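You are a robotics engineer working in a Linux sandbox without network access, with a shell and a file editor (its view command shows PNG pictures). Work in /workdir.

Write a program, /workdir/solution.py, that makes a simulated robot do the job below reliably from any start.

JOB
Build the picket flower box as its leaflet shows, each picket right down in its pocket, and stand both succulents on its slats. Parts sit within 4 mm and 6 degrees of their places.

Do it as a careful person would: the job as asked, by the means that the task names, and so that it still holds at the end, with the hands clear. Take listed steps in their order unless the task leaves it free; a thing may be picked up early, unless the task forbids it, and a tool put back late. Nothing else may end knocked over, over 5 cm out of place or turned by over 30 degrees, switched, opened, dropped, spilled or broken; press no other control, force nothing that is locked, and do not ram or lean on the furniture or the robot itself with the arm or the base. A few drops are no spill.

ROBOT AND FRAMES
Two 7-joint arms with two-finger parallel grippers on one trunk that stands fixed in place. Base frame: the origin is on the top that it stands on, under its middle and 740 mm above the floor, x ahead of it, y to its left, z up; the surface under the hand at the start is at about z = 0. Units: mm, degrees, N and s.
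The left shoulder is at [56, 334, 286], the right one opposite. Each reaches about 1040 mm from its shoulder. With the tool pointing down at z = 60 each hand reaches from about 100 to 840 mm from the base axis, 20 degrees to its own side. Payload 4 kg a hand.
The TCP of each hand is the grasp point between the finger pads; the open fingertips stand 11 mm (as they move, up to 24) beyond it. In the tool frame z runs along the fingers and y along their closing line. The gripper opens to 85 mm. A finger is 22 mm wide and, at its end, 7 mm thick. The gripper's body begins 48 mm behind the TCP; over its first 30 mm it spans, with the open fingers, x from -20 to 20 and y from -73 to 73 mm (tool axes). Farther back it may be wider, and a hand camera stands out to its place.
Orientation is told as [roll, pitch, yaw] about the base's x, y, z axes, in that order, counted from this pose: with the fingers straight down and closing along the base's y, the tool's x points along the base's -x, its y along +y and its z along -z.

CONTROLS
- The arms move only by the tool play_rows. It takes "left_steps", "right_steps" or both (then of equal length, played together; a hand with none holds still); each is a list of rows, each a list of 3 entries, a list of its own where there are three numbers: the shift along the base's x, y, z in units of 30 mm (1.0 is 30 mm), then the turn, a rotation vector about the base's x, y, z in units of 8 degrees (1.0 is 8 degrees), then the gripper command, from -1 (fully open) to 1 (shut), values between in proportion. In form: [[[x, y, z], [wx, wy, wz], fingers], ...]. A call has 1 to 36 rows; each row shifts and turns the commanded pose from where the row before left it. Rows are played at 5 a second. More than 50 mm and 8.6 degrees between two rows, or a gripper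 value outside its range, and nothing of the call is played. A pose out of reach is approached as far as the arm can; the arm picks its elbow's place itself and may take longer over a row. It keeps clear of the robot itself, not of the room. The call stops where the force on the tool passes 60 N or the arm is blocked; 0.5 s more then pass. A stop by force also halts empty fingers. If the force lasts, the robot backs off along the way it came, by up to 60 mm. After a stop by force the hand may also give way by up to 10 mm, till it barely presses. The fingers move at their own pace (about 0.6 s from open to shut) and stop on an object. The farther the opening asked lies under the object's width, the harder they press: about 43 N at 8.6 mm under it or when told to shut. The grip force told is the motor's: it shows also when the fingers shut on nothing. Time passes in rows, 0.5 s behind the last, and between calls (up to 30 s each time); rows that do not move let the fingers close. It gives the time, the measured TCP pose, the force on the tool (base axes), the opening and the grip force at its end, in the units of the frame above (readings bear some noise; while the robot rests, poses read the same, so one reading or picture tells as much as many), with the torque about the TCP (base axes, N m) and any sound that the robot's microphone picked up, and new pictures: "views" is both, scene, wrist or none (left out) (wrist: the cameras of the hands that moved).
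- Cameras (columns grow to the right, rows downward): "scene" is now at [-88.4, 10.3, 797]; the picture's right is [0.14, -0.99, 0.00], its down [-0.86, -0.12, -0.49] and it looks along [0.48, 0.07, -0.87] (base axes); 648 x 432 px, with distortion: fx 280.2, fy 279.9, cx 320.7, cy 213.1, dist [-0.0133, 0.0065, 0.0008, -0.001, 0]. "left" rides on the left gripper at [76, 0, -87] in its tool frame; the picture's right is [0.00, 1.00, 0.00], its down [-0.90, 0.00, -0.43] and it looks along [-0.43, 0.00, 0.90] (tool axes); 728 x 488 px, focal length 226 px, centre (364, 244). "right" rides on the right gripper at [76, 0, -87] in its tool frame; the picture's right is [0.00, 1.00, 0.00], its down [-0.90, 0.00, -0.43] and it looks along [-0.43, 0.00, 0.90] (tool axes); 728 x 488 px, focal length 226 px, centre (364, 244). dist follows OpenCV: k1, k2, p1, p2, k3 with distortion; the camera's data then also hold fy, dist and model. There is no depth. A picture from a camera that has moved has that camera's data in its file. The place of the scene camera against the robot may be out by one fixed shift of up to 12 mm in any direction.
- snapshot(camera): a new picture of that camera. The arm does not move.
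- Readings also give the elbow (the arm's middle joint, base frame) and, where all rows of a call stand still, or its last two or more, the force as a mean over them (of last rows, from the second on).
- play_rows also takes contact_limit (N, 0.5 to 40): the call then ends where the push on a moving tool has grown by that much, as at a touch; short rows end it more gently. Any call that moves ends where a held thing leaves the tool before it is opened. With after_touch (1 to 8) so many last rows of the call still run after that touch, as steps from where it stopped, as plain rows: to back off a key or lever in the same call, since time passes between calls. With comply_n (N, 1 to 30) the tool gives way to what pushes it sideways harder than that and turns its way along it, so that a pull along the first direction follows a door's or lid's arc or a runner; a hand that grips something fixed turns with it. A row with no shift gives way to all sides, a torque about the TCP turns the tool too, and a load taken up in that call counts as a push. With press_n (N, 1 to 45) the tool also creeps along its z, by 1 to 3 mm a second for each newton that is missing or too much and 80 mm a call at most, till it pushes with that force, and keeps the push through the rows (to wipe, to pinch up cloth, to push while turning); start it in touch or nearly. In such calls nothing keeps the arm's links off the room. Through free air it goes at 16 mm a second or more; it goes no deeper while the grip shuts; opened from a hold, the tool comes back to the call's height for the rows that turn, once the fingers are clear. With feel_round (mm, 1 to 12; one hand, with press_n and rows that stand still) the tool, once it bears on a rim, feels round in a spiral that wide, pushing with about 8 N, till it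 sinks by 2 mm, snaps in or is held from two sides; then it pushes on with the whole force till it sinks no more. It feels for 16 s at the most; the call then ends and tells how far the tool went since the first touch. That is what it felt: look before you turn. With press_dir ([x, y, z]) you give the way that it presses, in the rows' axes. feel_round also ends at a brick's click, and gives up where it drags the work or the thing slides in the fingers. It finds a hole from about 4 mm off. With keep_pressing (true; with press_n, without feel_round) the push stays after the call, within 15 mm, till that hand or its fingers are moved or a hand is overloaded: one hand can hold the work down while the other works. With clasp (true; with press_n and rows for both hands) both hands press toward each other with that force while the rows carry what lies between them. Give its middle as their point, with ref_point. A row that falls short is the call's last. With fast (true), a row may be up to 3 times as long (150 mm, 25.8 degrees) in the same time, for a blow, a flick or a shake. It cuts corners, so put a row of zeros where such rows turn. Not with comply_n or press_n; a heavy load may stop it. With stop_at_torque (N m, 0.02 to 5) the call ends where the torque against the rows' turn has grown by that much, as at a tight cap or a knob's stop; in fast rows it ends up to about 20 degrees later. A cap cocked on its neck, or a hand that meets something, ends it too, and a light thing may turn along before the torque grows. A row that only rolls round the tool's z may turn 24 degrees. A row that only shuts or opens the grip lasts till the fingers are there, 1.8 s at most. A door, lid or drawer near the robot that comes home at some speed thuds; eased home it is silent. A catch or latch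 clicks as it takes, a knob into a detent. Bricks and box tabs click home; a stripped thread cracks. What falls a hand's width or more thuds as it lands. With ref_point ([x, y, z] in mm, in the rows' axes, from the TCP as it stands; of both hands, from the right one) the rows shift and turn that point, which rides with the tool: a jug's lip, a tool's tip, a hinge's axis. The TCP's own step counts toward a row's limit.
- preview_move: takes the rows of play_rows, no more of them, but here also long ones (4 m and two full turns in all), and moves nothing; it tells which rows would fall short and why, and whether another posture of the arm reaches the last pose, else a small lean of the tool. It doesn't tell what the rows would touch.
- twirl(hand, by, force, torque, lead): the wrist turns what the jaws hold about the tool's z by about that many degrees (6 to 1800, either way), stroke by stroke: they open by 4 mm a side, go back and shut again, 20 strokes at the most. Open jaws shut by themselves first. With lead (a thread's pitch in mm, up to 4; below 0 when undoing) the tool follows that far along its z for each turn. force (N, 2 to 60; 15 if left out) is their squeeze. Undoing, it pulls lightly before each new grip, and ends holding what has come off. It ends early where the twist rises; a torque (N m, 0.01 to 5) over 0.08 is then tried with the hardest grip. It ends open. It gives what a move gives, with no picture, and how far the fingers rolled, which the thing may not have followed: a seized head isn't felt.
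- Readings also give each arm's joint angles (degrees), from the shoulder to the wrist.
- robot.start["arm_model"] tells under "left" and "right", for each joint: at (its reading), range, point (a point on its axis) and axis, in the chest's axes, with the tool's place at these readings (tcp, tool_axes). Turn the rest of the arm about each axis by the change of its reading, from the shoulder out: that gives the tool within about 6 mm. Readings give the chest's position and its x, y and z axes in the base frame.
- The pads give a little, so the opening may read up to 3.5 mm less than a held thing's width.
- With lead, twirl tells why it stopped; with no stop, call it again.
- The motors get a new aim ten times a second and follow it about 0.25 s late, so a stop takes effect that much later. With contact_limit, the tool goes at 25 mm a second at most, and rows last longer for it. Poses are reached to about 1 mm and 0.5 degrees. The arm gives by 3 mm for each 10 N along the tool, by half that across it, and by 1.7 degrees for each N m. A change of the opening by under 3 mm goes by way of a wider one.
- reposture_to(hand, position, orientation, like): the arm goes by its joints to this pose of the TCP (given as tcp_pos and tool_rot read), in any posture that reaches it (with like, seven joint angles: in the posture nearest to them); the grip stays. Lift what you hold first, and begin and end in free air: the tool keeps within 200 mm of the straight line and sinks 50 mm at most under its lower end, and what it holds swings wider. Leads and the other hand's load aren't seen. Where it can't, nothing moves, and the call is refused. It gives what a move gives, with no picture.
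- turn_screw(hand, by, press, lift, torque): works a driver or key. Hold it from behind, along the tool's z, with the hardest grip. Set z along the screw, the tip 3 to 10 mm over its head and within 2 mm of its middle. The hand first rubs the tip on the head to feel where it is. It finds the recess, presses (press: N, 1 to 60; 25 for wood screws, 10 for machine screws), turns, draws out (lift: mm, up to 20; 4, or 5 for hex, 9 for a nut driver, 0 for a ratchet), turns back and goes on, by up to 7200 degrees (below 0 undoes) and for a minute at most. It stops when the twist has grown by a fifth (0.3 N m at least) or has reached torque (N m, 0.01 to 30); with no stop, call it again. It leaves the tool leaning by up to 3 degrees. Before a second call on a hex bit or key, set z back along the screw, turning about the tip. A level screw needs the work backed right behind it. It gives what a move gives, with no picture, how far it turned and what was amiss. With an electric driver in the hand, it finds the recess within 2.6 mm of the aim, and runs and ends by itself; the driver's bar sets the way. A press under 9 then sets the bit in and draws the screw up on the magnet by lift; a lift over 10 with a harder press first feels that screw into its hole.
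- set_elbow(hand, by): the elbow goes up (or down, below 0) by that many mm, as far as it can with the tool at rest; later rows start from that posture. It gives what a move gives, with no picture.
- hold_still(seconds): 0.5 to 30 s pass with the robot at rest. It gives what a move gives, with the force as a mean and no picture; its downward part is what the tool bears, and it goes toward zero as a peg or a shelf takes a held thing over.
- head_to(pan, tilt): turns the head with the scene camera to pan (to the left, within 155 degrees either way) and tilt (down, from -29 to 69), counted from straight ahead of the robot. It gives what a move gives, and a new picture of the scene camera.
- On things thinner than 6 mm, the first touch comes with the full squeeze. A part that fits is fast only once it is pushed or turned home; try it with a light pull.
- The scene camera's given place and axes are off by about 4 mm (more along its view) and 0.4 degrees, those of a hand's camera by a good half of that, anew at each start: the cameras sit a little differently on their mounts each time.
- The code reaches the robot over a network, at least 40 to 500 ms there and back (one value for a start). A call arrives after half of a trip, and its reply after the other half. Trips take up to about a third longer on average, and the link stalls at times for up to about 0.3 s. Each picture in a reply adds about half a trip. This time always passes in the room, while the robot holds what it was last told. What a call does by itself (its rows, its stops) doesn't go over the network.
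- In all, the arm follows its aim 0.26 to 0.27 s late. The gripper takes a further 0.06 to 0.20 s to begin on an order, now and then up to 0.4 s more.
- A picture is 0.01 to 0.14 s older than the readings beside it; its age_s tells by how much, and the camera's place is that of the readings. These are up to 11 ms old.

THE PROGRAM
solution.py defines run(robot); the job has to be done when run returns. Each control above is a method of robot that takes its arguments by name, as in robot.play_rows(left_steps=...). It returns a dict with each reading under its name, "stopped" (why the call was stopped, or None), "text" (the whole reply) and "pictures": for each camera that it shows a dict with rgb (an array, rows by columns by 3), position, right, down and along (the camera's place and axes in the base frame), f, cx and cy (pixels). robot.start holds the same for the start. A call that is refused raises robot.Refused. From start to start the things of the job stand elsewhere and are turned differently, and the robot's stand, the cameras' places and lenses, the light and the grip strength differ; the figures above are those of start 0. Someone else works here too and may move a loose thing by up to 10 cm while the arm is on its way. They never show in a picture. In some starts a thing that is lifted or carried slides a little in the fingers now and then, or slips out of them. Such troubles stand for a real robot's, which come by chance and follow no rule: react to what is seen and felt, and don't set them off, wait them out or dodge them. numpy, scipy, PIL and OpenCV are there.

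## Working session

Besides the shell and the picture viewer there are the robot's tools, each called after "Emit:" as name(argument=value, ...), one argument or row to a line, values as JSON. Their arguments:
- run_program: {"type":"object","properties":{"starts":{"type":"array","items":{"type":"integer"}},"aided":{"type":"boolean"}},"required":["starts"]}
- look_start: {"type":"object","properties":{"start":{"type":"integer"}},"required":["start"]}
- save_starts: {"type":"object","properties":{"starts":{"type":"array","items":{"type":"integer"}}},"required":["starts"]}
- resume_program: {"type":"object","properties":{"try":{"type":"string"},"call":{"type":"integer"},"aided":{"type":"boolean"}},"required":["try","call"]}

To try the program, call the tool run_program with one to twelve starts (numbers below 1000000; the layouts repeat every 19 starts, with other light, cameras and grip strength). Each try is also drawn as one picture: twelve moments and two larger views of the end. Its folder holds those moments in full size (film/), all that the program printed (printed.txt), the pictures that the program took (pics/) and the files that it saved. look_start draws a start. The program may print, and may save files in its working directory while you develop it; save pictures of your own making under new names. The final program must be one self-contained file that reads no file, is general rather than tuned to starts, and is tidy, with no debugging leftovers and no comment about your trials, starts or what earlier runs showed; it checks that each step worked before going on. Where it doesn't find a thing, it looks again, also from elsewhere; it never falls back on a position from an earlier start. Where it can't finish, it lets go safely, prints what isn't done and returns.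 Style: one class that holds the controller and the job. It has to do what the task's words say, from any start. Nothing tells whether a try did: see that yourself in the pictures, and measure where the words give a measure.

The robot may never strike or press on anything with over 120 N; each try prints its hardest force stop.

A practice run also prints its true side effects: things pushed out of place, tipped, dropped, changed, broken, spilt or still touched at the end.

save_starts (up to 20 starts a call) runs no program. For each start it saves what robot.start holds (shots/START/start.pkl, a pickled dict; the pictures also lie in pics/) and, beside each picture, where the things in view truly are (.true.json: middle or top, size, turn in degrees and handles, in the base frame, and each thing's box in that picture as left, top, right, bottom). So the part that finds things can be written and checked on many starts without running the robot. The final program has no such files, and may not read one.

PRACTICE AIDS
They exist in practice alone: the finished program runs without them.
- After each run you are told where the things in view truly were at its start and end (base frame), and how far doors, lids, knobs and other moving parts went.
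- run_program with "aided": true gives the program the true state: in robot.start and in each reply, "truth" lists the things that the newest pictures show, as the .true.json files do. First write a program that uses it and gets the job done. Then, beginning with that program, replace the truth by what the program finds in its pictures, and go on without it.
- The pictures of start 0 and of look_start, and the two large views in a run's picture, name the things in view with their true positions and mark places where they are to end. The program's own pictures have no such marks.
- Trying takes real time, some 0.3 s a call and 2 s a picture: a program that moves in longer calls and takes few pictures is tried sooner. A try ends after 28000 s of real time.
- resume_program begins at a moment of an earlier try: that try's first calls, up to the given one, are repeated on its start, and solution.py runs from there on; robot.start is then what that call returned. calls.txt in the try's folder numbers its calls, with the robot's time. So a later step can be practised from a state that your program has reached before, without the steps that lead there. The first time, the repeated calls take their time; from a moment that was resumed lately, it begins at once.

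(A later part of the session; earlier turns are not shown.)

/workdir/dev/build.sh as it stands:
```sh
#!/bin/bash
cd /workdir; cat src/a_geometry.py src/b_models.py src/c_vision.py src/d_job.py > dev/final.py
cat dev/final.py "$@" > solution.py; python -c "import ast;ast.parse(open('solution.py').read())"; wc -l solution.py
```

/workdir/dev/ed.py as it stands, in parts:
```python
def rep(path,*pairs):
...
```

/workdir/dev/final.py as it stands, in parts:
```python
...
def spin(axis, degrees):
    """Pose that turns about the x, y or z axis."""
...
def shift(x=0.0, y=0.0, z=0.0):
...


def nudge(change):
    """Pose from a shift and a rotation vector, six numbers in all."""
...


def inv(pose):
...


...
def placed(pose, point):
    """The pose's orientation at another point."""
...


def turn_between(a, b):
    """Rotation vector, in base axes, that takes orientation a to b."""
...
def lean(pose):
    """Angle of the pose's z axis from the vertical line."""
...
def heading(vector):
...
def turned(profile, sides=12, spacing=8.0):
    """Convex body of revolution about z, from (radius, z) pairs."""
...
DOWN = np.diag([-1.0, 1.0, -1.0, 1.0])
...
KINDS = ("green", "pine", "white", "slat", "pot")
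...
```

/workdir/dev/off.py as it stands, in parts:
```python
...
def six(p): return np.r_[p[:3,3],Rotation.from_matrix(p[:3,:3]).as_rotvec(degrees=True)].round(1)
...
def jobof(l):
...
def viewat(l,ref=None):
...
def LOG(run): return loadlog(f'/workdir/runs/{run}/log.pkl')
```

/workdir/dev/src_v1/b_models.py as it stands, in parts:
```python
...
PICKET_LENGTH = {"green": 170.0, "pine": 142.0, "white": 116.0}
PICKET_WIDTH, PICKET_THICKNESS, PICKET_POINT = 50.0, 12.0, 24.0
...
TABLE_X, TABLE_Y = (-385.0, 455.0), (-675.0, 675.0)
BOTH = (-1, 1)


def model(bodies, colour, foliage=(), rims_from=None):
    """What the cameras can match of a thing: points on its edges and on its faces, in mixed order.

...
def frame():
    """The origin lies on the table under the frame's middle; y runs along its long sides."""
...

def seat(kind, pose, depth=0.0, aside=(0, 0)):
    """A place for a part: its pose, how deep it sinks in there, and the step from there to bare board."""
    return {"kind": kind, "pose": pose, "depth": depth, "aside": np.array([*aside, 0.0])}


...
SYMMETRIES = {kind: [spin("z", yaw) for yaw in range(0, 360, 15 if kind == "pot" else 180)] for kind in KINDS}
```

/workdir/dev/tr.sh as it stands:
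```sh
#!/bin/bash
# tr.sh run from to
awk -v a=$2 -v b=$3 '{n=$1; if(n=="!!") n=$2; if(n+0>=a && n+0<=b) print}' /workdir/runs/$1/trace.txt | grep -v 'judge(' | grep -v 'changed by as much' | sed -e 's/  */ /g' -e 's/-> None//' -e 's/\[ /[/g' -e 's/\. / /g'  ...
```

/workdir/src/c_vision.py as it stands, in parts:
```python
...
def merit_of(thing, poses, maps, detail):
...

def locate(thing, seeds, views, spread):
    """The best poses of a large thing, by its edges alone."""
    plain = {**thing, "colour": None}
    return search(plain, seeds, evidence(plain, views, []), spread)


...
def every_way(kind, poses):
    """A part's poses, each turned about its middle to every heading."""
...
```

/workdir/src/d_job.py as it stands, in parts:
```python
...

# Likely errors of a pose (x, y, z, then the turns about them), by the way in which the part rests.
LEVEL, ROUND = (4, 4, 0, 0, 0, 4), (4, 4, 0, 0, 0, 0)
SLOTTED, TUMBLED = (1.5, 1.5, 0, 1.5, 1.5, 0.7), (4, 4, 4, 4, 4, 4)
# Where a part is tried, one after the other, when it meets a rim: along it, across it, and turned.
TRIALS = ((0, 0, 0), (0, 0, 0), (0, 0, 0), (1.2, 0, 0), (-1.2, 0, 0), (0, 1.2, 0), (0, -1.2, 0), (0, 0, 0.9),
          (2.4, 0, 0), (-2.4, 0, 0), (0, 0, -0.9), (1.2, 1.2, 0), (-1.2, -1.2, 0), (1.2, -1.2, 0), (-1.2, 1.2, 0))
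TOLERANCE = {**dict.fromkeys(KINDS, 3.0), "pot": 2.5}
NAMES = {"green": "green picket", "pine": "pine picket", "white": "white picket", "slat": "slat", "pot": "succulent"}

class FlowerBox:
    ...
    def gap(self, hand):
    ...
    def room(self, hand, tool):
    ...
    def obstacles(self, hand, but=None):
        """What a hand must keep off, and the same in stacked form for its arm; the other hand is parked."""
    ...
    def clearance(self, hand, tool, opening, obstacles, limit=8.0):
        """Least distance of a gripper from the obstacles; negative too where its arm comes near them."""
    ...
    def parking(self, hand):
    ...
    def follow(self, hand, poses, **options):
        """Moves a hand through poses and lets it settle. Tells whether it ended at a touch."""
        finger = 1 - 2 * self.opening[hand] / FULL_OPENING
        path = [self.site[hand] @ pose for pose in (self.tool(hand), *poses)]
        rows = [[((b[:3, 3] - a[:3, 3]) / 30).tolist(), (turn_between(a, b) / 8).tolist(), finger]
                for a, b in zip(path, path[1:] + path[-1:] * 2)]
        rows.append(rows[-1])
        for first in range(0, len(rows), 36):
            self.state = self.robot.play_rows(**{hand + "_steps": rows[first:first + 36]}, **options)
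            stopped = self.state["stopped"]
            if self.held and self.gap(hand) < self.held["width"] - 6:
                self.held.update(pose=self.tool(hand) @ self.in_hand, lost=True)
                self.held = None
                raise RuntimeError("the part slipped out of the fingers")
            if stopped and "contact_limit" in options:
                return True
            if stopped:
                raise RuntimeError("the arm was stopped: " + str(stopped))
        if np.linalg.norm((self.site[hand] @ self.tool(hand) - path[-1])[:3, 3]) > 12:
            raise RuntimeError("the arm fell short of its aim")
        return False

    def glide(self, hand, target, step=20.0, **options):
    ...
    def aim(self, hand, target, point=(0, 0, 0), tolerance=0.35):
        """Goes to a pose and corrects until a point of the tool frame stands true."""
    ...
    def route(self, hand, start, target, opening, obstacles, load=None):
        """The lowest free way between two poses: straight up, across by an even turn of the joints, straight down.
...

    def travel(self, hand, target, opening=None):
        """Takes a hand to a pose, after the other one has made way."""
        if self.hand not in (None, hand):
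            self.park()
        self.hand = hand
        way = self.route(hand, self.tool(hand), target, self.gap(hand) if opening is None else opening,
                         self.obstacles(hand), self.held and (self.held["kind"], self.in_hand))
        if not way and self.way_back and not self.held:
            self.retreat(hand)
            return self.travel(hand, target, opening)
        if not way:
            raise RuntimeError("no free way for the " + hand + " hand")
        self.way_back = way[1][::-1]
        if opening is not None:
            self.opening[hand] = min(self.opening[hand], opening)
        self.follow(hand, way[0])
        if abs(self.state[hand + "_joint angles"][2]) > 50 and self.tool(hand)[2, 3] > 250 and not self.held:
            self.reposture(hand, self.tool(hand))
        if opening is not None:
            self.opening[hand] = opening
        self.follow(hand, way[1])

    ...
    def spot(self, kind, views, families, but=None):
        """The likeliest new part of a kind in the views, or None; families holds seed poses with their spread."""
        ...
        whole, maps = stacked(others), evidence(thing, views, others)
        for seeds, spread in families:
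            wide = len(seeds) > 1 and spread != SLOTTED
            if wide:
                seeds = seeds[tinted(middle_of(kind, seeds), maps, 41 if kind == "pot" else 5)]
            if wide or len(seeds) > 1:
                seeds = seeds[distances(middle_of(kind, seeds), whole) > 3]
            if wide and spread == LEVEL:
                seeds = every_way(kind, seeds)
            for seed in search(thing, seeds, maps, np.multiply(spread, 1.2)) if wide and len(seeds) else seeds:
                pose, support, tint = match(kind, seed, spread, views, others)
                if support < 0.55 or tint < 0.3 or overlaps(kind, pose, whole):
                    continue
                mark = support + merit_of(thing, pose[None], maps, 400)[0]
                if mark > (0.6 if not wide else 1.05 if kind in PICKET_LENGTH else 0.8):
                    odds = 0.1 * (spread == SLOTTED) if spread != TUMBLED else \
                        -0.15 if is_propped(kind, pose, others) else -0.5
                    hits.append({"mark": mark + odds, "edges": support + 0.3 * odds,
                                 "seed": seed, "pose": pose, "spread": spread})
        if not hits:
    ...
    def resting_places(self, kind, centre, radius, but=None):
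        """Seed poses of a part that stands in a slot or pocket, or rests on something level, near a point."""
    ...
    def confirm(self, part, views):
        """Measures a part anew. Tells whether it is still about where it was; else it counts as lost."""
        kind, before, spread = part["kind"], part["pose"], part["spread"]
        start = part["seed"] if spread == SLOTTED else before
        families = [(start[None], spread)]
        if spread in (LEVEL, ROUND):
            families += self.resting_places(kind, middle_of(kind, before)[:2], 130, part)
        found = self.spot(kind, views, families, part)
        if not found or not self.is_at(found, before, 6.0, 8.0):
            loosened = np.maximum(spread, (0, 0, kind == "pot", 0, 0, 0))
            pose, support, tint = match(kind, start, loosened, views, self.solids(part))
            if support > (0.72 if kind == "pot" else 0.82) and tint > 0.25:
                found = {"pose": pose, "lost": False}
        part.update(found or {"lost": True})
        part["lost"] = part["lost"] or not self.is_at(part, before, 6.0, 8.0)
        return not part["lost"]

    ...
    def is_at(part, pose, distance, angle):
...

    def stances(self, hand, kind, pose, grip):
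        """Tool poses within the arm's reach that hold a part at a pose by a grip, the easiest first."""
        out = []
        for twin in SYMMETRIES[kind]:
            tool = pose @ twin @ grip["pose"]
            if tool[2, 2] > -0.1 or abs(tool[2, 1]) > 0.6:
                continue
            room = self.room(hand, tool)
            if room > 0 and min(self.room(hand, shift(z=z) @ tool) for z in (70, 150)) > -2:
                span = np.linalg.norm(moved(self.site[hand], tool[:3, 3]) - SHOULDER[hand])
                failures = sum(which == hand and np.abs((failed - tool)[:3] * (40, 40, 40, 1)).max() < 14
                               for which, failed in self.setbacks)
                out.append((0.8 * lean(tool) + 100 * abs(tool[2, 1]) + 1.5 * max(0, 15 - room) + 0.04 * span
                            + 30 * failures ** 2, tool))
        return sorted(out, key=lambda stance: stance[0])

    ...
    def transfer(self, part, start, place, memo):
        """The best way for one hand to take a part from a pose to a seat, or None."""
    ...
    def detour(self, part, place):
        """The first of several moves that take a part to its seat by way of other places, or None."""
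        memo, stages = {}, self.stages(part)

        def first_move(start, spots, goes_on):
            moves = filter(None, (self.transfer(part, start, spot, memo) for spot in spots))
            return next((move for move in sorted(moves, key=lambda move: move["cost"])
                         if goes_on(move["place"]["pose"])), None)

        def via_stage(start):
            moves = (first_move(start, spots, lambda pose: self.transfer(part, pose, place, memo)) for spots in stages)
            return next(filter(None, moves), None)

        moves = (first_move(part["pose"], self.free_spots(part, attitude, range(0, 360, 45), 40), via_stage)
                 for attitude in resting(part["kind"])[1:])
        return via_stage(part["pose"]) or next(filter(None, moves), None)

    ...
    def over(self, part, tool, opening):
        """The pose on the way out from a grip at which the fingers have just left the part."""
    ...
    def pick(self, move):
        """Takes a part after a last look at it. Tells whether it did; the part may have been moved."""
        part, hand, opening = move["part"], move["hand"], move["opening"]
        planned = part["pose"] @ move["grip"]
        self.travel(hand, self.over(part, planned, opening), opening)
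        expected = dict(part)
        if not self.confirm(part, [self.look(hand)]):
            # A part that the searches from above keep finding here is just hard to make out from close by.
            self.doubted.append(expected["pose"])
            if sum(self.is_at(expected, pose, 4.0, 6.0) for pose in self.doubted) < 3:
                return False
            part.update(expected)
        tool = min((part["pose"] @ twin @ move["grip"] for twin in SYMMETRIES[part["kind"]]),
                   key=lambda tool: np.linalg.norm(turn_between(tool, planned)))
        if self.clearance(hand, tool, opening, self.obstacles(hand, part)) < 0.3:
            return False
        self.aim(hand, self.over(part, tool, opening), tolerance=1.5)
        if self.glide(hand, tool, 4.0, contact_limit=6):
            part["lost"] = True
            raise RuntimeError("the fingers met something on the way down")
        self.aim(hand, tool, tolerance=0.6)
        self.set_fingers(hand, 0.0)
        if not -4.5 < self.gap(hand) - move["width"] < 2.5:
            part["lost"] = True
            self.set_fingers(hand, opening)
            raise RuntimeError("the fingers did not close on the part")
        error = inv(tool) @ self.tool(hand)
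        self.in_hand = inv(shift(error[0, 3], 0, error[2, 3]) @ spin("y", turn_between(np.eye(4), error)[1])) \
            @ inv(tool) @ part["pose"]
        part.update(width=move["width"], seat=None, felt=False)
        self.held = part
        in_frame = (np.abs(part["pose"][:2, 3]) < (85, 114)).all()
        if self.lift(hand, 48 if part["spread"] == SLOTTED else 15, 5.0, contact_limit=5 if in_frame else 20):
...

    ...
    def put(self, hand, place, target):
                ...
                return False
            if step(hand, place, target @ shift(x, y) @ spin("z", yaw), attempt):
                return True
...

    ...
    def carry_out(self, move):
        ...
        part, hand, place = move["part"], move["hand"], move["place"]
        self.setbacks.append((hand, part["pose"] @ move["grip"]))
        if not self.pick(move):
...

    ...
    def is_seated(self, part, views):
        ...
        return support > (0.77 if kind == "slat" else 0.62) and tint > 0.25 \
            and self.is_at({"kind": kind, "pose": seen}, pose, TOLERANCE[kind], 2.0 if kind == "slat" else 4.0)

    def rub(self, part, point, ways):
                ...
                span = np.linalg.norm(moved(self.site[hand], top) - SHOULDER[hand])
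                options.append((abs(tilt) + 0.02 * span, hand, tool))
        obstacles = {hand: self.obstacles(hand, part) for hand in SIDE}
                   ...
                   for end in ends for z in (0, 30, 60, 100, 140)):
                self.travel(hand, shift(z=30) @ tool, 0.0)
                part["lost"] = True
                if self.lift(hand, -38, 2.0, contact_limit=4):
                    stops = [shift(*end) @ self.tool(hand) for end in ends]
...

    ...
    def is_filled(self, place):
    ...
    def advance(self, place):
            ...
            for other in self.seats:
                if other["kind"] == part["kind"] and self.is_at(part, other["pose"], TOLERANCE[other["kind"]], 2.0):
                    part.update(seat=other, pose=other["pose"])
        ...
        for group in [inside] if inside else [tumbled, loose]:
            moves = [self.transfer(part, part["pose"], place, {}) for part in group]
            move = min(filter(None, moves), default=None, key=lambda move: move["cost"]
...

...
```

```bash
cd /workdir && dev/tr.sh 021_start86 40 125 190 | grep -v 'track_frame\|travel(' | head -40; echo; dev/tr.sh 021_start93 295 345 190 | grep -v 'track_frame\|travel(' | head -24; grep -H '!!' runs/021*/trace.txt | grep -viE 'stopped' | grep -v start76 | cut -c1-240
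```

```text
 42 confirm(<slat [15.3 284.6 12 0 0 0 ] L>, [view10]) -> True <slat [12.4 285.1 12 0 0 0 ] L>
 42 spot(slat, [view10], [[arr, [4, 4, 0, 0, 0, 4]], [arr, [4, 4, 0, 0, 0, 4]], [arr, [4, 4, 0, 0, 0, 4]], [arr, [1.50, 1.50, 0, 1.50, 1.50, 0.70]]], <slat [15.3 284.6 12 0 0 0 ] L>) -> <sla
 47 put(right, seat(slat [23 0 66]), [23 0 66 0 0 90]) -> True 
 47 plain_ground(right, [23 0 98 0 0 90]) -> [23 45 98 0 0 90] 
 50 track_load(right, view11)  [-1.3 0 26.7 -180 -0.2 1.1]
 50 lay_in(right, seat(slat [23 0 66]), [23 0 66 0 0 90], 0) -> True [-1.5 0 26.4 -180 -0.2 0 ]
 51 sink( -13, 1.50, 10) -> -0.33 off [0.6 1.9] F [0.4, 0.7, 1.6] T [-0.13, -0.02, 0.0]
 54 sink( -5, 1.20, 6) -> 0.00 off [0.7 -0.7] F [-0.6, 0.2, 0.7] T [0.02, 0.03, -0.01]
 55 release(right, 37.00)  
 57 inspect([<slat [23 0 66 0 0 90] S seated>], right)  
 60 is_seated(<slat [23 0 66 0 0 90] S seated>, [view12]) -> True 
60 fill(seat(slat [-23 0 66]))  cpu38
 60 pick(move(left <slat [15.5 344.8 12 0 0 -0.1] L> cost 149 grip [2.2 0 28.3 -179 0 18.8] open 46/37 to [-23 0 66 0 0 -90])) -> False gap 46.2
 65 confirm(<slat [15.5 344.8 12 0 0 -0.1] L>, [view13]) -> False <slat [5.1 261.9 12 0 0 1.5] L LOST>
 65 spot(slat, [view13], [[arr, [4, 4, 0, 0, 0, 4]], [arr, [4, 4, 0, 0, 0, 4]], [arr, [4, 4, 0, 0, 0, 4]], [arr, [1.50, 1.50, 0, 1.50, 1.50, 0.70]]], <slat [15.5 344.8 12 0 0 -0.1] L>) -> <s
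 65 hunt(<slat [5.1 261.9 12 0 0 1.5] L LOST>)  <slat [6.1 260.2 12.9 0.3 -15.8 -177.2] T> cpu12
 77 spot(slat, [view14, view15, view16, view17], [[arr, [4, 4, 0, 0, 0, 4]], [arr, [4, 4, 0, 0, 0, 4]], [arr, [1.50, 1.50, 0, 1.50, 1.50, 0.70]], [arr, [4, 4, 4, 4, 4, 4]]], <slat [5.1 261.9
 77 detour(<slat [6.1 260.2 12.9 0.3 -15.8 -177.2] T>, seat(slat [-23 0 66]))  
 77 detour(<slat [6.1 260.2 12.9 0.3 -15.8 -177.2] T>, seat(slat [-23 0 66]))  cpu3
 77 settle(<slat [6.1 260.2 12.9 0.3 -15.8 -177.2] T>) -> False 
 77 drag(<slat [6.1 260.2 12.9 0.3 -15.8 -177.2] T>) RAISED the arm fell short of its aim
 77 rub(<slat [6.1 260.2 12.9 0.3 -15.8 -177.2] T>, [6.1 261.4 19.8], [[22.5 39 0 ]]) RAISED the arm fell short of its aim
 82 recover()  
 84 hunt(<slat [6.1 260.2 12.9 0.3 -15.8 -177.2] T LOST>)  <slat [14.9 282.9 12 0 0 3.3] L> cpu14
 91 reposture(left, [15.4 350.9 291.2 179.9 0.5 0.2])  q[1 -4 6 113 0 70 4]
 97 spot(slat, [view18, view19, view20, view21], [[arr, [4, 4, 0, 0, 0, 4]], [arr, [4, 4, 0, 0, 0, 4]], [arr, [1.50, 1.50, 0, 1.50, 1.50, 0.70]], [arr, [4, 4, 4, 4, 4, 4]]], <slat [6.1 260.2
 97 pick(move(right <slat [14.9 282.9 12 0 0 3.3] L> cost 141 grip [0 0 26.4 -180 0 0 ] open 46/37 to [-23 0 66 0 0 90])) -> True gap 28.1
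 103 confirm(<slat [14.9 282.9 12 0 0 3.3] L>, [view22]) -> True <slat [11.4 283.3 12 0 0 3.3] L>
 103 spot(slat, [view22], [[arr, [4, 4, 0, 0, 0, 4]], [arr, [4, 4, 0, 0, 0, 4]], [arr, [4, 4, 0, 0, 0, 4]], [arr, [1.50, 1.50, 0, 1.50, 1.50, 0.70]]], <slat [14.9 282.9 12 0 0 3.3] L>) -> <s
 107 put(right, seat(slat [-23 0 66]), [-23 0 66 0 0 90]) -> True 
 107 plain_ground(right, [-23 0 98 0 0 90]) -> [-23 45 98 0 0 90] 
 110 track_load(right, view23)  [-0.4 -0.1 27 -180 -0.2 0 ]
 110 lay_in(right, seat(slat [-23 0 66]), [-23 0 66 0 0 90], 0) -> True [-0.4 -0.1 26.5 -180 -0.2 0 ]
 111 sink( -13, 1.50, 10) -> -0.47 off [0.2 -0.2] F [0.7, 0.1, 1.5] T [-0.02, 0.0, 0.0]
 114 sink( -5, 1.20, 6) -> 0.30 off [-0.2 0 ] F [-0.4, -0.1, 0.9] T [-0.2, -0.04, -0.01]
 115 release(right, 37.00)  
 117 inspect([<slat [-23 0 66 0 0 90] S seated>], right)  
 120 is_seated(<slat [-23 0 66 0 0 90] S seated>, [view24]) -> False 
 123 is_seated(<slat [-23 0 66 0 0 90] S seated>, [view25]) -> True 
123 fill(seat(green [68.8 0 22 ]))  

 295 release(left, 30.00)  
 297 inspect([<pine [-68.8 58.6 22 0 0 90 ] S seated>], left)  
 300 is_seated(<pine [-68.8 58.6 22 0 0 90 ] S seated>, [view38]) -> True 
300 fill(seat(white [-29.3 98.3 22 ]))  cpu30
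 300 pick(move(left <white [44.7 204.6 12 0 -0.1 90 ] S> cost 30 grip [0 0 94 0 180 0] open 30/30 to [-29.3 98.3 22 0 0 -180 ])) -> True gap 12.2
 303 confirm(<white [44.7 204.6 12 0 -0.1 90 ] S>, [view39]) -> True <white [44.2 205.3 12 0.3 -0.6 89.8] S>
 303 spot(white, [view39], [[arr, [1.50, 1.50, 0, 1.50, 1.50, 0.70]]], <white [44.7 204.6 12 0 -0.1 90 ] S>) -> <white [44.2 205.3 12 0.3 -0.6 89.8] S> 
 307 put(left, seat(white [-29.3 98.3 22 ]), [-29.3 98.3 22 0 0 -180 ]) RAISED the part slipped out of the fingers
 !! 309 play_rows ['heard: thud']
 309 recover()  
 309 hunt(<white [-28.5 138.7 184.9 0.6 -0.3 179.7] S LOST>) RAISED the arm was stopped: stopped in row 1 (left hand): the held thing left the tool; the commanded pose is now the measured on
 !! 310 play_rows ['stopped in row 1 (left hand): the held thing left the tool; the commanded pose is now the measured one']
 310 recover()  
 310 hunt(<white [-28.5 138.7 184.9 0.6 -0.3 179.7] S LOST>)  <white [-25.5 138.9 12 0 0 -180 ] L> cpu25
 322 spot(white, [view40, view41, view42, view43], [[arr, [4, 4, 0, 0, 0, 4]], [arr, [4, 4, 0, 0, 0, 4]], [arr, [4, 4, 0, 0, 0, 4]], [arr, [1.50, 1.50, 0, 1.50, 1.50, 0.70]], [arr, [4, 4, 4,
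 322 pick(move(left <white [-25.5 138.9 12 0 0 -180 ] L> cost 36 grip [0 0 94 -180 0 0] open 30/30 to [-29.3 98.3 22 0 0 180 ])) -> True gap 11.8
 325 confirm(<white [-25.5 138.9 12 0 0 -180 ] L>, [view44]) -> True <white [-24.9 139.1 12 0 0 179.9] L>
 325 spot(white, [view44], [[arr, [4, 4, 0, 0, 0, 4]], [arr, [4, 4, 0, 0, 0, 4]], [arr, [4, 4, 0, 0, 0, 4]], [arr, [4, 4, 0, 0, 0, 4]], [arr, [1.50, 1.50, 0, 1.50, 1.50, 0.70]]], <white [-25
 330 put(left, seat(white [-29.3 98.3 22 ]), [-29.3 98.3 22 0 0 180 ]) -> True 
 333 track_load(left, view45)  [0.3 0.5 93.3 -180 0 0.2]
 335 sink( 55.00, 5.00, 5) -> 56.05 off [0.5 1.4] F [-0.1, 0.8, -0.1] T [0.04, -0.01, -0.03]
 337 sink( 47.00, 3.00, 5) -> 48.65 off [0 1.3] F [-0.1, 0.5, -0.8] T [0.0, -0.03, 0.01]
 343 sink( 28.00, 1.20, 5) -> 27.75 off [-0.3 0.1] F [0.6, 0.2, 0.1] T [-0.01, -0.03, 0.0]
 344 sink( 6, 5.00, 12) -> 6.45 off [0.4 -0.1] F [-0.3, -0.2, -1.3] T [0.01, -0.01, 0.03]
runs/021_start93/trace.txt:        !! 309 play_rows ['heard: thud']
```

```bash
cd /workdir && cp -r src dev/src_v2 && cat dev/ed.py && cat dev/hbench.py && cat dev/replay.py
```

```text
def rep(path,*pairs):
    s=open('/workdir/src/'+path).read()
    for a,b in zip(pairs[::2],pairs[1::2]):
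        assert s.count(a)==1,(s.count(a),a)
        s=s.replace(a,b)
    open('/workdir/src/'+path,'w').write(s)
def cut(path,a,b,new):
    s=open('/workdir/src/'+path).read();i=s.index(a);k=s.index(b,i) if b else len(s)
    open('/workdir/src/'+path,'w').write(s[:i]+new+s[k:])
exec(open('/workdir/dev/hunts.py').read())
runs=[r for r in RUNS if r[:3] in('013','016','017')]
def one(run):
    out=[]
    for h in collect([run]):
        j,part,views=setup(h);kind=h['kind'];c=middle_of(kind,part['pose'])[:2];t0=time.process_time();views=views[:4]
        f=j.spot(kind,views,j.resting_places(kind,c,240,part)+j.tumbled_places(kind,c,part),part); out.append("rss %d"%(__import__("resource").getrusage(0).ru_maxrss>>10)) if 0 else 0
        if not f: out.append('%s %d %s none (%d views)'%(run,h['call'],kind,len(views)));continue
        t=min(h['truth'],key=lambda x:np.linalg.norm(middle_of(kind,f['pose'])-x[0]))
        out.append('%s %3d %-5s %dv d %.1f true tilt %.0f lean %.0f %s %s'%(run,h['call'],kind,len(views),np.linalg.norm(middle_of(kind,f['pose'])-t[0]),t[2],lean(f['pose']),{LEVEL:'L',ROUND:'R',SLOTTED:'S',TUMBLED:'T'}[f['spread']],six(f['pose'])))
    return out
import multiprocessing as mp
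cv2.setNumThreads(1)
with mp.Pool(2) as pool:
    for r in pool.imap(one,sys.argv[1:] or runs): print('\n'.join(r),flush=True)
# replays the opening (prepare + survey + first plan) of a run from its pictures, with an ideal arm
exec(open('/workdir/dev/off.py').read())
import glob,resource
CAM=shift(*CAMERA); CAM[:3,:3]=Rotation.from_matrix(np.array([[0,1,0],[-.9,0,-.43],[-.43,0,.9]]).T).as_matrix()
class R:
    class Refused(Exception): pass
    def __init__(s,run):
        fs=sorted(glob.glob(f'/workdir/runs/{run}/pics/*.png'))
        s.q={c:[f for f in fs if c in f][1:] for c in ('left','right','scene')}; s.q['scene'].pop(0)
        s.t={}
        for h in SIDE:
            p=make_view(load([f for f in fs if h in f][0])); s.t[h]=p['given']@inv(CAM)
        s.start=s.st()
    def st(s):
        d={'stopped':None}
        for h in SIDE:
            q,el,_=posture(h,s.t[h])
            d.update({h+'_tcp_pos':s.t[h][:3,3].tolist(),h+'_tool_rot':Rotation.from_matrix((s.t[h]@DOWN)[:3,:3]).as_euler('xyz',degrees=True).tolist(),h+'_finger_gap':85.,h+'_elbow':el,h+'_joint angles':q})
        return d
    def head_to(s,**k): return s.st()
    def reposture_to(s,hand,position,orientation,like):
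        p=shift(*position);p[:3,:3]=Rotation.from_euler('xyz',orientation,degrees=True).as_matrix(); s.t[hand]=p@DOWN; return s.st()
    def play_rows(s,**k):
        for h in SIDE:
            for a,b,_ in k.get(h+'_steps',[]): s.t[h]=placed(nudge(np.r_[0,0,0,np.array(b)*8])@s.t[h],s.t[h][:3,3]+np.array(a)*30)
        return s.st()
    def snapshot(s,camera):
        if camera=='scene': return {'pictures':{camera:load(s.q[camera].pop(0) if len(s.q[camera])>1 else s.q[camera][0])}}
        c=(s.t[camera]@CAM)[:3,3]
        f=min(s.q[camera][:6],key=lambda f:np.linalg.norm(json.load(open(f[:-4]+'.json'))['position']-c))
        return {'pictures':{camera:load(f)}}
def peak(): return resource.getrusage(resource.RUSAGE_SELF).ru_maxrss//1024
if __name__=='__main__':
  for run in sys.argv[1:]:
    t=time.process_time(); print(run,'import',peak())
    j=FlowerBox(R(run)); j.prepare(); print('prepare',peak())
    sp=j.spot
    def spot(kind,*a,**k):
        r=sp(kind,*a,**k); print(' ',kind,r and middle_of(kind,j.site['left']@r['pose']).round(0),peak(),'%.0fs'%(time.process_time()-t),flush=True); return r
    j.spot=spot; j.survey()
    for h in SIDE: print(h,six(j.site[h]),six(j.mount[h]))
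    m=j.transfer(j.parts[10],j.parts[10]['pose'],j.seats[0],{}); print('plan',bool(m),peak(),'%.0fs'%(time.process_time()-t))
```

```bash
cd /workdir && python3 - <<'EOF'
exec(open('dev/ed.py').read())
rep('c_vision.py','''def locate(thing, seeds, views, spread):''','''def with_leans(thing, seeds, maps):
    """Poses of a picket upright in slots, and added to them any lean that the pictures clearly speak for."""
    angles = (0, -2, 2, -3.6, 3.6)
    poses = seeds[:, None] @ np.array([shift(z=13) @ nudge((0, 0, 0, a, b, 0)) @ shift(z=-13)
                                       for a in angles for b in angles])
    merits = merit_of(thing, poses.reshape(-1, 4, 4), maps, 200).reshape(len(seeds), -1)
    clear = merits.max(1) > np.maximum(merits[:, 0] + 0.08, 0.1)
    return np.concatenate([seeds, poses[clear, merits[clear].argmax(1)]])


def locate(thing, seeds, views, spread):''')
rep('b_models.py','''def seat(kind, pose, depth=0.0''','''def righted(part):
    """The pose by which a part is gripped: closing fingers set upright a picket that leans in its slot."""
    pose = part["pose"]
    if part["spread"] == SLOTTED and part["kind"] in PICKET_LENGTH and lean(pose) > 1.5:
        return placed(spin("z", heading(pose[:3, 0])), pose[:3, 3])
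    return pose


def seat(kind, pose, depth=0.0''',
'''BOTH = (-1, 1)
''','''BOTH = (-1, 1)
# Likely errors of a pose (x, y, z, then the turns about them), by the way in which the part rests.
LEVEL, ROUND = (4, 4, 0, 0, 0, 4), (4, 4, 0, 0, 0, 0)
SLOTTED, TUMBLED = (1.5, 1.5, 0, 1.5, 1.5, 0.7), (4, 4, 4, 4, 4, 4)
''')
rep('d_job.py','''# Likely errors of a pose (x, y, z, then the turns about them), by the way in which the part rests.
LEVEL, ROUND = (4, 4, 0, 0, 0, 4), (4, 4, 0, 0, 0, 0)
SLOTTED, TUMBLED = (1.5, 1.5, 0, 1.5, 1.5, 0.7), (4, 4, 4, 4, 4, 4)
# Where a part is tried, one after the other, when it meets a rim: along it, across it, and turned.
''','''# Where a part is tried, one after the other, when it meets a rim: along the pads, across them, and turned.
''',
'''                seeds = every_way(kind, seeds)
''','''                seeds = every_way(kind, seeds)
            if spread == SLOTTED and kind != "slat" and len(seeds):
                seeds = with_leans(thing, seeds, maps)
''',
'''        start = part["seed"] if spread == SLOTTED else before
        families = [(start[None], spread)]
''','''        start = part["seed"] if spread == SLOTTED else before
        families = [(start[None], spread)]
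''',
# fell short
'''        if np.linalg.norm((self.site[hand] @ self.tool(hand) - path[-1])[:3, 3]) > 12:''',
'''        if "press_n" not in options and np.linalg.norm((self.site[hand] @ self.tool(hand) - path[-1])[:3, 3]) > 12:''',
# roundabout
'''    def travel(self, hand, target, opening=None):''','''    def roundabout(self, hand, start, target, *conditions):
        """A way like that of route, but through a pose high over the frame."""
        for yaw in range(0, 360, 45):
            hub = shift(z=330) @ spin("z", yaw) @ DOWN
            first = self.room(hand, hub) > 10 and self.route(hand, start, hub, *conditions)
            second = first and self.route(hand, hub, target, *conditions)
            if second:
                return first[0], first[1] + second[0] + second[1]
        return None

    def travel(self, hand, target, opening=None):''',
'''        way = self.route(hand, self.tool(hand), target, self.gap(hand) if opening is None else opening,
                         self.obstacles(hand), self.held and (self.held["kind"], self.in_hand))
''','''        request = (hand, self.tool(hand), target, self.gap(hand) if opening is None else opening,
                   self.obstacles(hand), self.held and (self.held["kind"], self.in_hand))
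        way = self.route(*request) or self.roundabout(*request)
''',
# setbacks
'''    def stances(self, hand, kind, pose, grip):''','''    def misgiving(self, hand, tool):
        """The added cost of a tool pose at which the hand has failed before."""
        return 30 * sum(which == hand and np.abs((failed - tool)[:3] * (40, 40, 40, 1)).max() < 14
                        for which, failed in self.setbacks) ** 2

    def stances(self, hand, kind, pose, grip):''',
'''                failures = sum(which == hand and np.abs((failed - tool)[:3] * (40, 40, 40, 1)).max() < 14
                               for which, failed in self.setbacks)
''','',
'''                            + 30 * failures ** 2, tool))''','''                            + self.misgiving(hand, tool), tool))''',
'''options.append((abs(tilt) + 0.02 * span, hand, tool))''','''options.append((abs(tilt) + 0.02 * span + self.misgiving(hand, tool), hand, tool))''',
'''                self.travel(hand, shift(z=30) @ tool, 0.0)
                part["lost"] = True
''','''                self.setbacks.append((hand, tool))
                self.travel(hand, shift(z=30) @ tool, 0.0)
                self.setbacks.pop()
                part["lost"] = True
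''',
# righted
'''        planned = part["pose"] @ move["grip"]
''','''        planned = righted(part) @ move["grip"]
''',
'''        tool = min((part["pose"] @ twin @ move["grip"] for twin in SYMMETRIES[part["kind"]]),
                   key=lambda tool: np.linalg.norm(turn_between(tool, planned)))
        if self.clearance(hand, tool, opening, self.obstacles(hand, part)) < 0.3:
            return False
        self.aim(hand, self.over(part, tool, opening), tolerance=1.5)
        if self.glide(hand, tool, 4.0, contact_limit=6):
''','''        grip = min((twin @ move["grip"] for twin in SYMMETRIES[part["kind"]]),
                   key=lambda grip: np.linalg.norm(turn_between(part["pose"] @ grip, planned)))
        tool = righted(part) @ grip
        if self.clearance(hand, tool, opening, self.obstacles(hand, part)) < 0.3:
            return False
        entry = placed(tool, (part["pose"] @ grip)[:3, 3])
        self.aim(hand, self.over(part, entry, opening), tolerance=1.5)
        if self.glide(hand, entry, 4.0, contact_limit=6):
''',
'''        error = inv(tool) @ self.tool(hand)
        self.in_hand = inv(shift(error[0, 3], 0, error[2, 3]) @ spin("y", turn_between(np.eye(4), error)[1])) \\
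            @ inv(tool) @ part["pose"]
''','''        error = inv(part["pose"] @ grip) @ self.tool(hand)
        self.in_hand = inv(grip @ shift(error[0, 3], 0, error[2, 3]) @ spin("y", turn_between(np.eye(4), error)[1]))
''',
'''        self.setbacks.append((hand, part["pose"] @ move["grip"]))''','''        self.setbacks.append((hand, righted(part) @ move["grip"]))''',
'''            moves = [self.transfer(part, part["pose"], place, {}) for part in group]''','''            moves = [self.transfer(part, righted(part), place, {}) for part in group]''',
'''        moves = (first_move(part["pose"], self.free_spots''','''        moves = (first_move(righted(part), self.free_spots''',
'''        return via_stage(part["pose"]) or next''','''        return via_stage(righted(part)) or next''',
# trials
'''            if step(hand, place, target @ shift(x, y) @ spin("z", yaw), attempt):''',
'''            offset = shift(y, x) if self.held["width"] == PICKET_WIDTH else shift(x, y)
            if step(hand, place, target @ offset @ spin("z", yaw), attempt):''',
)
EOF
cat > dev/t6.py <<'EOF'
exec(open('/workdir/dev/off.py').read())
L=LOG('021_start113')
for l in L[-2:]:
    j=jobof(l); hand='left'; t=time.time()
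    w=j.roundabout(hand,j.tool(hand),j.parking(hand),85,j.obstacles(hand),None)
    print(w and (len(w[0]),len(w[1])),time.time()-t)
L=LOG('021_start76')
j=jobof(L[50])
part=[p for p in j.parts if p['kind']=='white' and not p['seat']][0]
place=[s for s in j.seats if s['kind']=='white' and not j.is_filled(s)][0]
for idx in ((47,48,49,50),(51,52,53,54),(59,60,61,62),(63,64,65),(66,),(46,)):
    vs=[viewat(L[i]) for i in idx]; t=time.time()
    f=j.spot('white',vs,j.resting_places('white',(-71,205),240,part)[-1:],part)
    print(idx,f and (six(f['pose']),six(f['seed'])),round(time.time()-t,1))
    if f:
        m=j.transfer(part,righted(f),place,{}); print('   ',m and (m['hand'],m['cost'],m['opening']))
EOF
python3 dev/t6.py
```

```text
(1, 69) 0.21440410614013672
(1, 49) 0.14292621612548828
(47, 48, 49, 50) (array([-70.4, 204.8,  12. ,  -3.9,  -4.7,  89.7]), array([-70.2, 205. ,  12. ,  -2.8,  -2.8,  90. ])) 2.3
    ('right', np.float64(90.67449164289067), 21.0)
(51, 52, 53, 54) (array([-70.9, 205.5,  12. ,  -3.3,  -4.1,  90.2]), array([-70.2, 205.5,  12. ,  -1.3,  -4.4,  90. ])) 2.0
    ('right', np.float64(97.89551626790217), 30.0)
(59, 60, 61, 62) None 2.0
(63, 64, 65) (array([-71.7, 205. ,  12. ,  -2.5,  -1.8,  89.7]), array([-71., 205.,  12.,   0.,   0.,  90.])) 1.7
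    ('right', np.float64(97.86949845641618), 30.0)
(66,) (array([-71.1, 204.5,  12. ,  -2.9,  -4.7,  90. ]), array([-70.2, 205.5,  12. ,  -1.3,  -4.4,  90. ])) 0.7
    ('right', np.float64(97.85632607866845), 30.0)
(46,) (array([-71. , 204.7,  12. ,   0.8,  -0.4,  90. ]), array([-71., 205.,  12.,   0.,   0.,  90.])) 0.6
    ('right', np.float64(79.75776553333253), 30.0)
```

```bash
cd /workdir && python3 - <<'EOF'
exec(open('dev/ed.py').read())
rep('d_job.py','''TOLERANCE = {**dict.fromkeys(KINDS, 3.0), "pot": 2.5}
''','''# By how much a part may be seen shifted and turned, and still count as in its seat.
TOLERANCE = {**dict.fromkeys(PICKET_LENGTH, (3.0, 4.0)), "slat": (3.0, 2.0), "pot": (2.5, 4.0)}
''',
'''            and self.is_at({"kind": kind, "pose": seen}, pose, TOLERANCE[kind], 2.0 if kind == "slat" else 4.0)''',
'''            and self.is_at({"kind": kind, "pose": seen}, pose, *TOLERANCE[kind])''',
'''self.is_at(part, other["pose"], TOLERANCE[other["kind"]], 2.0):''','''self.is_at(part, other["pose"], *TOLERANCE[other["kind"]]):''')
EOF
dev/build.sh dev/tail.py; awk 'length>120' src/*.py; (time timeout 550 python3 dev/hbench.py) 2>&1 | tail -60
```

```text
1923 solution.py
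013_start20  49 white 2v d 1.4 true tilt 60 lean 60 T [-42.   15.5  25.5 -52.4  36.4 -65.7]
013_start20  62 white 4v d 1.1 true tilt 56 lean 56 T [-23.2  32.1  29.2 -51.   33.2 -76.6]
013_start20  95 white 2v d 1.4 true tilt 56 lean 57 T [-29.7  31.9  26.1 -45.9  42.7 -83.5]
013_start20 148 white 2v d 0.2 true tilt 0 lean 3 S [ -10.6 -205.4   12.    -2.8   -2.3   90.3]
013_start20 195 pine  3v d 1.2 true tilt 90 lean 90 L [ 87.9 133.3  63.  -75.5  65.   75.5]
013_start20 214 pine  2v d 2.9 true tilt 90 lean 90 L [ 87.1 134.8  63.  -73.8  66.3  73.8]
013_start20 224 pine  2v d 0.5 true tilt 90 lean 90 L [ 88.2 134.   63.  -75.9  64.8  75.9]
013_start20 234 pine  2v d 0.9 true tilt 90 lean 90 L [ 88.  134.2  63.  -75.4  65.1  75.4]
013_start20 252 pine  2v d 1.1 true tilt 90 lean 90 L [ 88.  133.3  63.  -75.7  64.9  75.7]
013_start20 261 pine  2v d 0.9 true tilt 90 lean 90 L [ 88.  133.6  63.  -75.6  65.   75.6]
013_start20 277 pine  2v d 1.3 true tilt 90 lean 90 L [  65.4  144.3   44.     2.1 -126.3 -126.3]
013_start20 287 pine  2v d 1.5 true tilt 90 lean 90 L [  65.5  144.2   44.     1.8 -126.5 -126.5]
013_start20 299 pine  2v d 1.3 true tilt 90 lean 90 L [  55.5  143.5   44.     0.  -127.3 -127.3]
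013_start20 310 pine  2v d 0.5 true tilt 90 lean 90 L [  36.1  154.1   44.     0.  -127.3 -127.3]
013_start20 321 pine  2v d 2.2 true tilt 102 lean 74 T [  35.8  180.3   64.  -105.4   -6.3   -4.6]
013_start20 333 pine  2v d 1.3 true tilt 102 lean 81 T [ 36.9 201.4  50.7 -99.3  -7.   -5.6]
013_start20 345 pine none (4 views)
013_start20 362 pine  2v d 3.2 true tilt 100 lean 90 L [ 37.6 248.5  32.    0.1 127.2 127.2]
013_start20 372 pine  2v d 3.3 true tilt 100 lean 90 L [ 37.4 248.6  32.    1.2 126.7 126.7]
013_start22  50 white 4v d 0.6 true tilt 0 lean 0 L [ -12.  -47.   22.   -0.   -0. -132.]
013_start22 163 pine  2v d 0.4 true tilt 0 lean 1 S [  44.4 -205.8   12.    -0.6   -0.    90.3]
013_start28  49 white 4v d 0.9 true tilt 0 lean 0 L [ -7.4  56.   22.    0.    0.  160.5]
013_start28 143 white 2v d 1.1 true tilt 90 lean 90 L [   1.9 -142.3   37.   126.     2.8 -126. ]
013_start28 186 pine  2v d 18.9 true tilt 90 lean 83 T [ 87.2 -84.7  26.9 -67.8  62.  -76.1]
013_start28 196 pine none (2 views)
013_start37  48 white 2v d 1.6 true tilt 65 lean 63 T [ -49.3 -182.7   59.2  -48.9  -49.3  -79.3]
013_start37  67 white 4v d 0.5 true tilt 70 lean 70 T [ -50.3 -194.2   61.2  -57.9   51.1   80.7]
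013_start37 101 white 4v d 0.6 true tilt 70 lean 70 T [ -50.5 -194.    61.7  -50.5  -57.1  -74.6]
013_start37 135 white 4v d 0.6 true tilt 70 lean 70 T [ -50.6 -194.4   61.3  -50.6  -57.   -74.7]
013_start37 202 white 2v d 0.8 true tilt 90 lean 90 L [  0.6 -36.1  28.   15.5 119.4 119.4]
013_start37 213 white 2v d 0.9 true tilt 90 lean 90 L [-11.4 -57.1  28.   15.7 119.3 119.3]
016_start21  51 slat  4v d 1.1 true tilt 0 lean 1 T [ 21.4   1.3  74.8   0.7  -1.4 -89.8]
016_start21  97 slat  4v d 0.9 true tilt 0 lean 0 L [  0.7 289.8  12.    0.    0.    5.6]
016_start35  52 slat  4v d 3.5 true tilt 19 lean 10 T [ 24.2   1.   72.7  -7.9   7.5 -90. ]
017_start33  59 slat  4v d 1.6 true tilt 19 lean 21 T [18.5 -0.5 70.7 16.6 16.1 88.8]
017_start33  79 slat  4v d 0.9 true tilt 21 lean 18 T [15.4 -1.1 71.3 14.2 13.4 89.4]
017_start33 129 slat  4v d 1.7 true tilt 0 lean 0 L [ 18.7 349.3  12.    0.    0.    2.8]
017_start35  53 slat  4v d 0.7 true tilt 19 lean 17 T [ 26.7  -0.2  70.8 -13.2 -12.8  88.9]
017_start35  72 slat  4v d 1.5 true tilt 0 lean 1 S [22.6 -0.2 66.  -0.9 -0.5 90. ]
017_start35 117 slat  4v d 1.9 true tilt 3 lean 7 T [-23.2  -0.3  71.   -3.3  -7.2  91. ]
017_start35 134 slat  4v d 1.7 true tilt 3 lean 6 T [-25.4  -0.8  70.8   6.6  -2.  -87.9]

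real	5m51.472s
user	11m12.084s
sys	0m0.917s
```

```bash
cd /workdir && diff <(cat dev/src_v2/*.py) <(cat src/*.py) | grep -c '^[<>]'; grep -c DEV solution.py; python3 -c "import ast;ast.parse(open('solution.py').read());print('ok')"; ls runs | tail -3
```

```text
93
1
ok
021_start86
021_start92
021_start93
```

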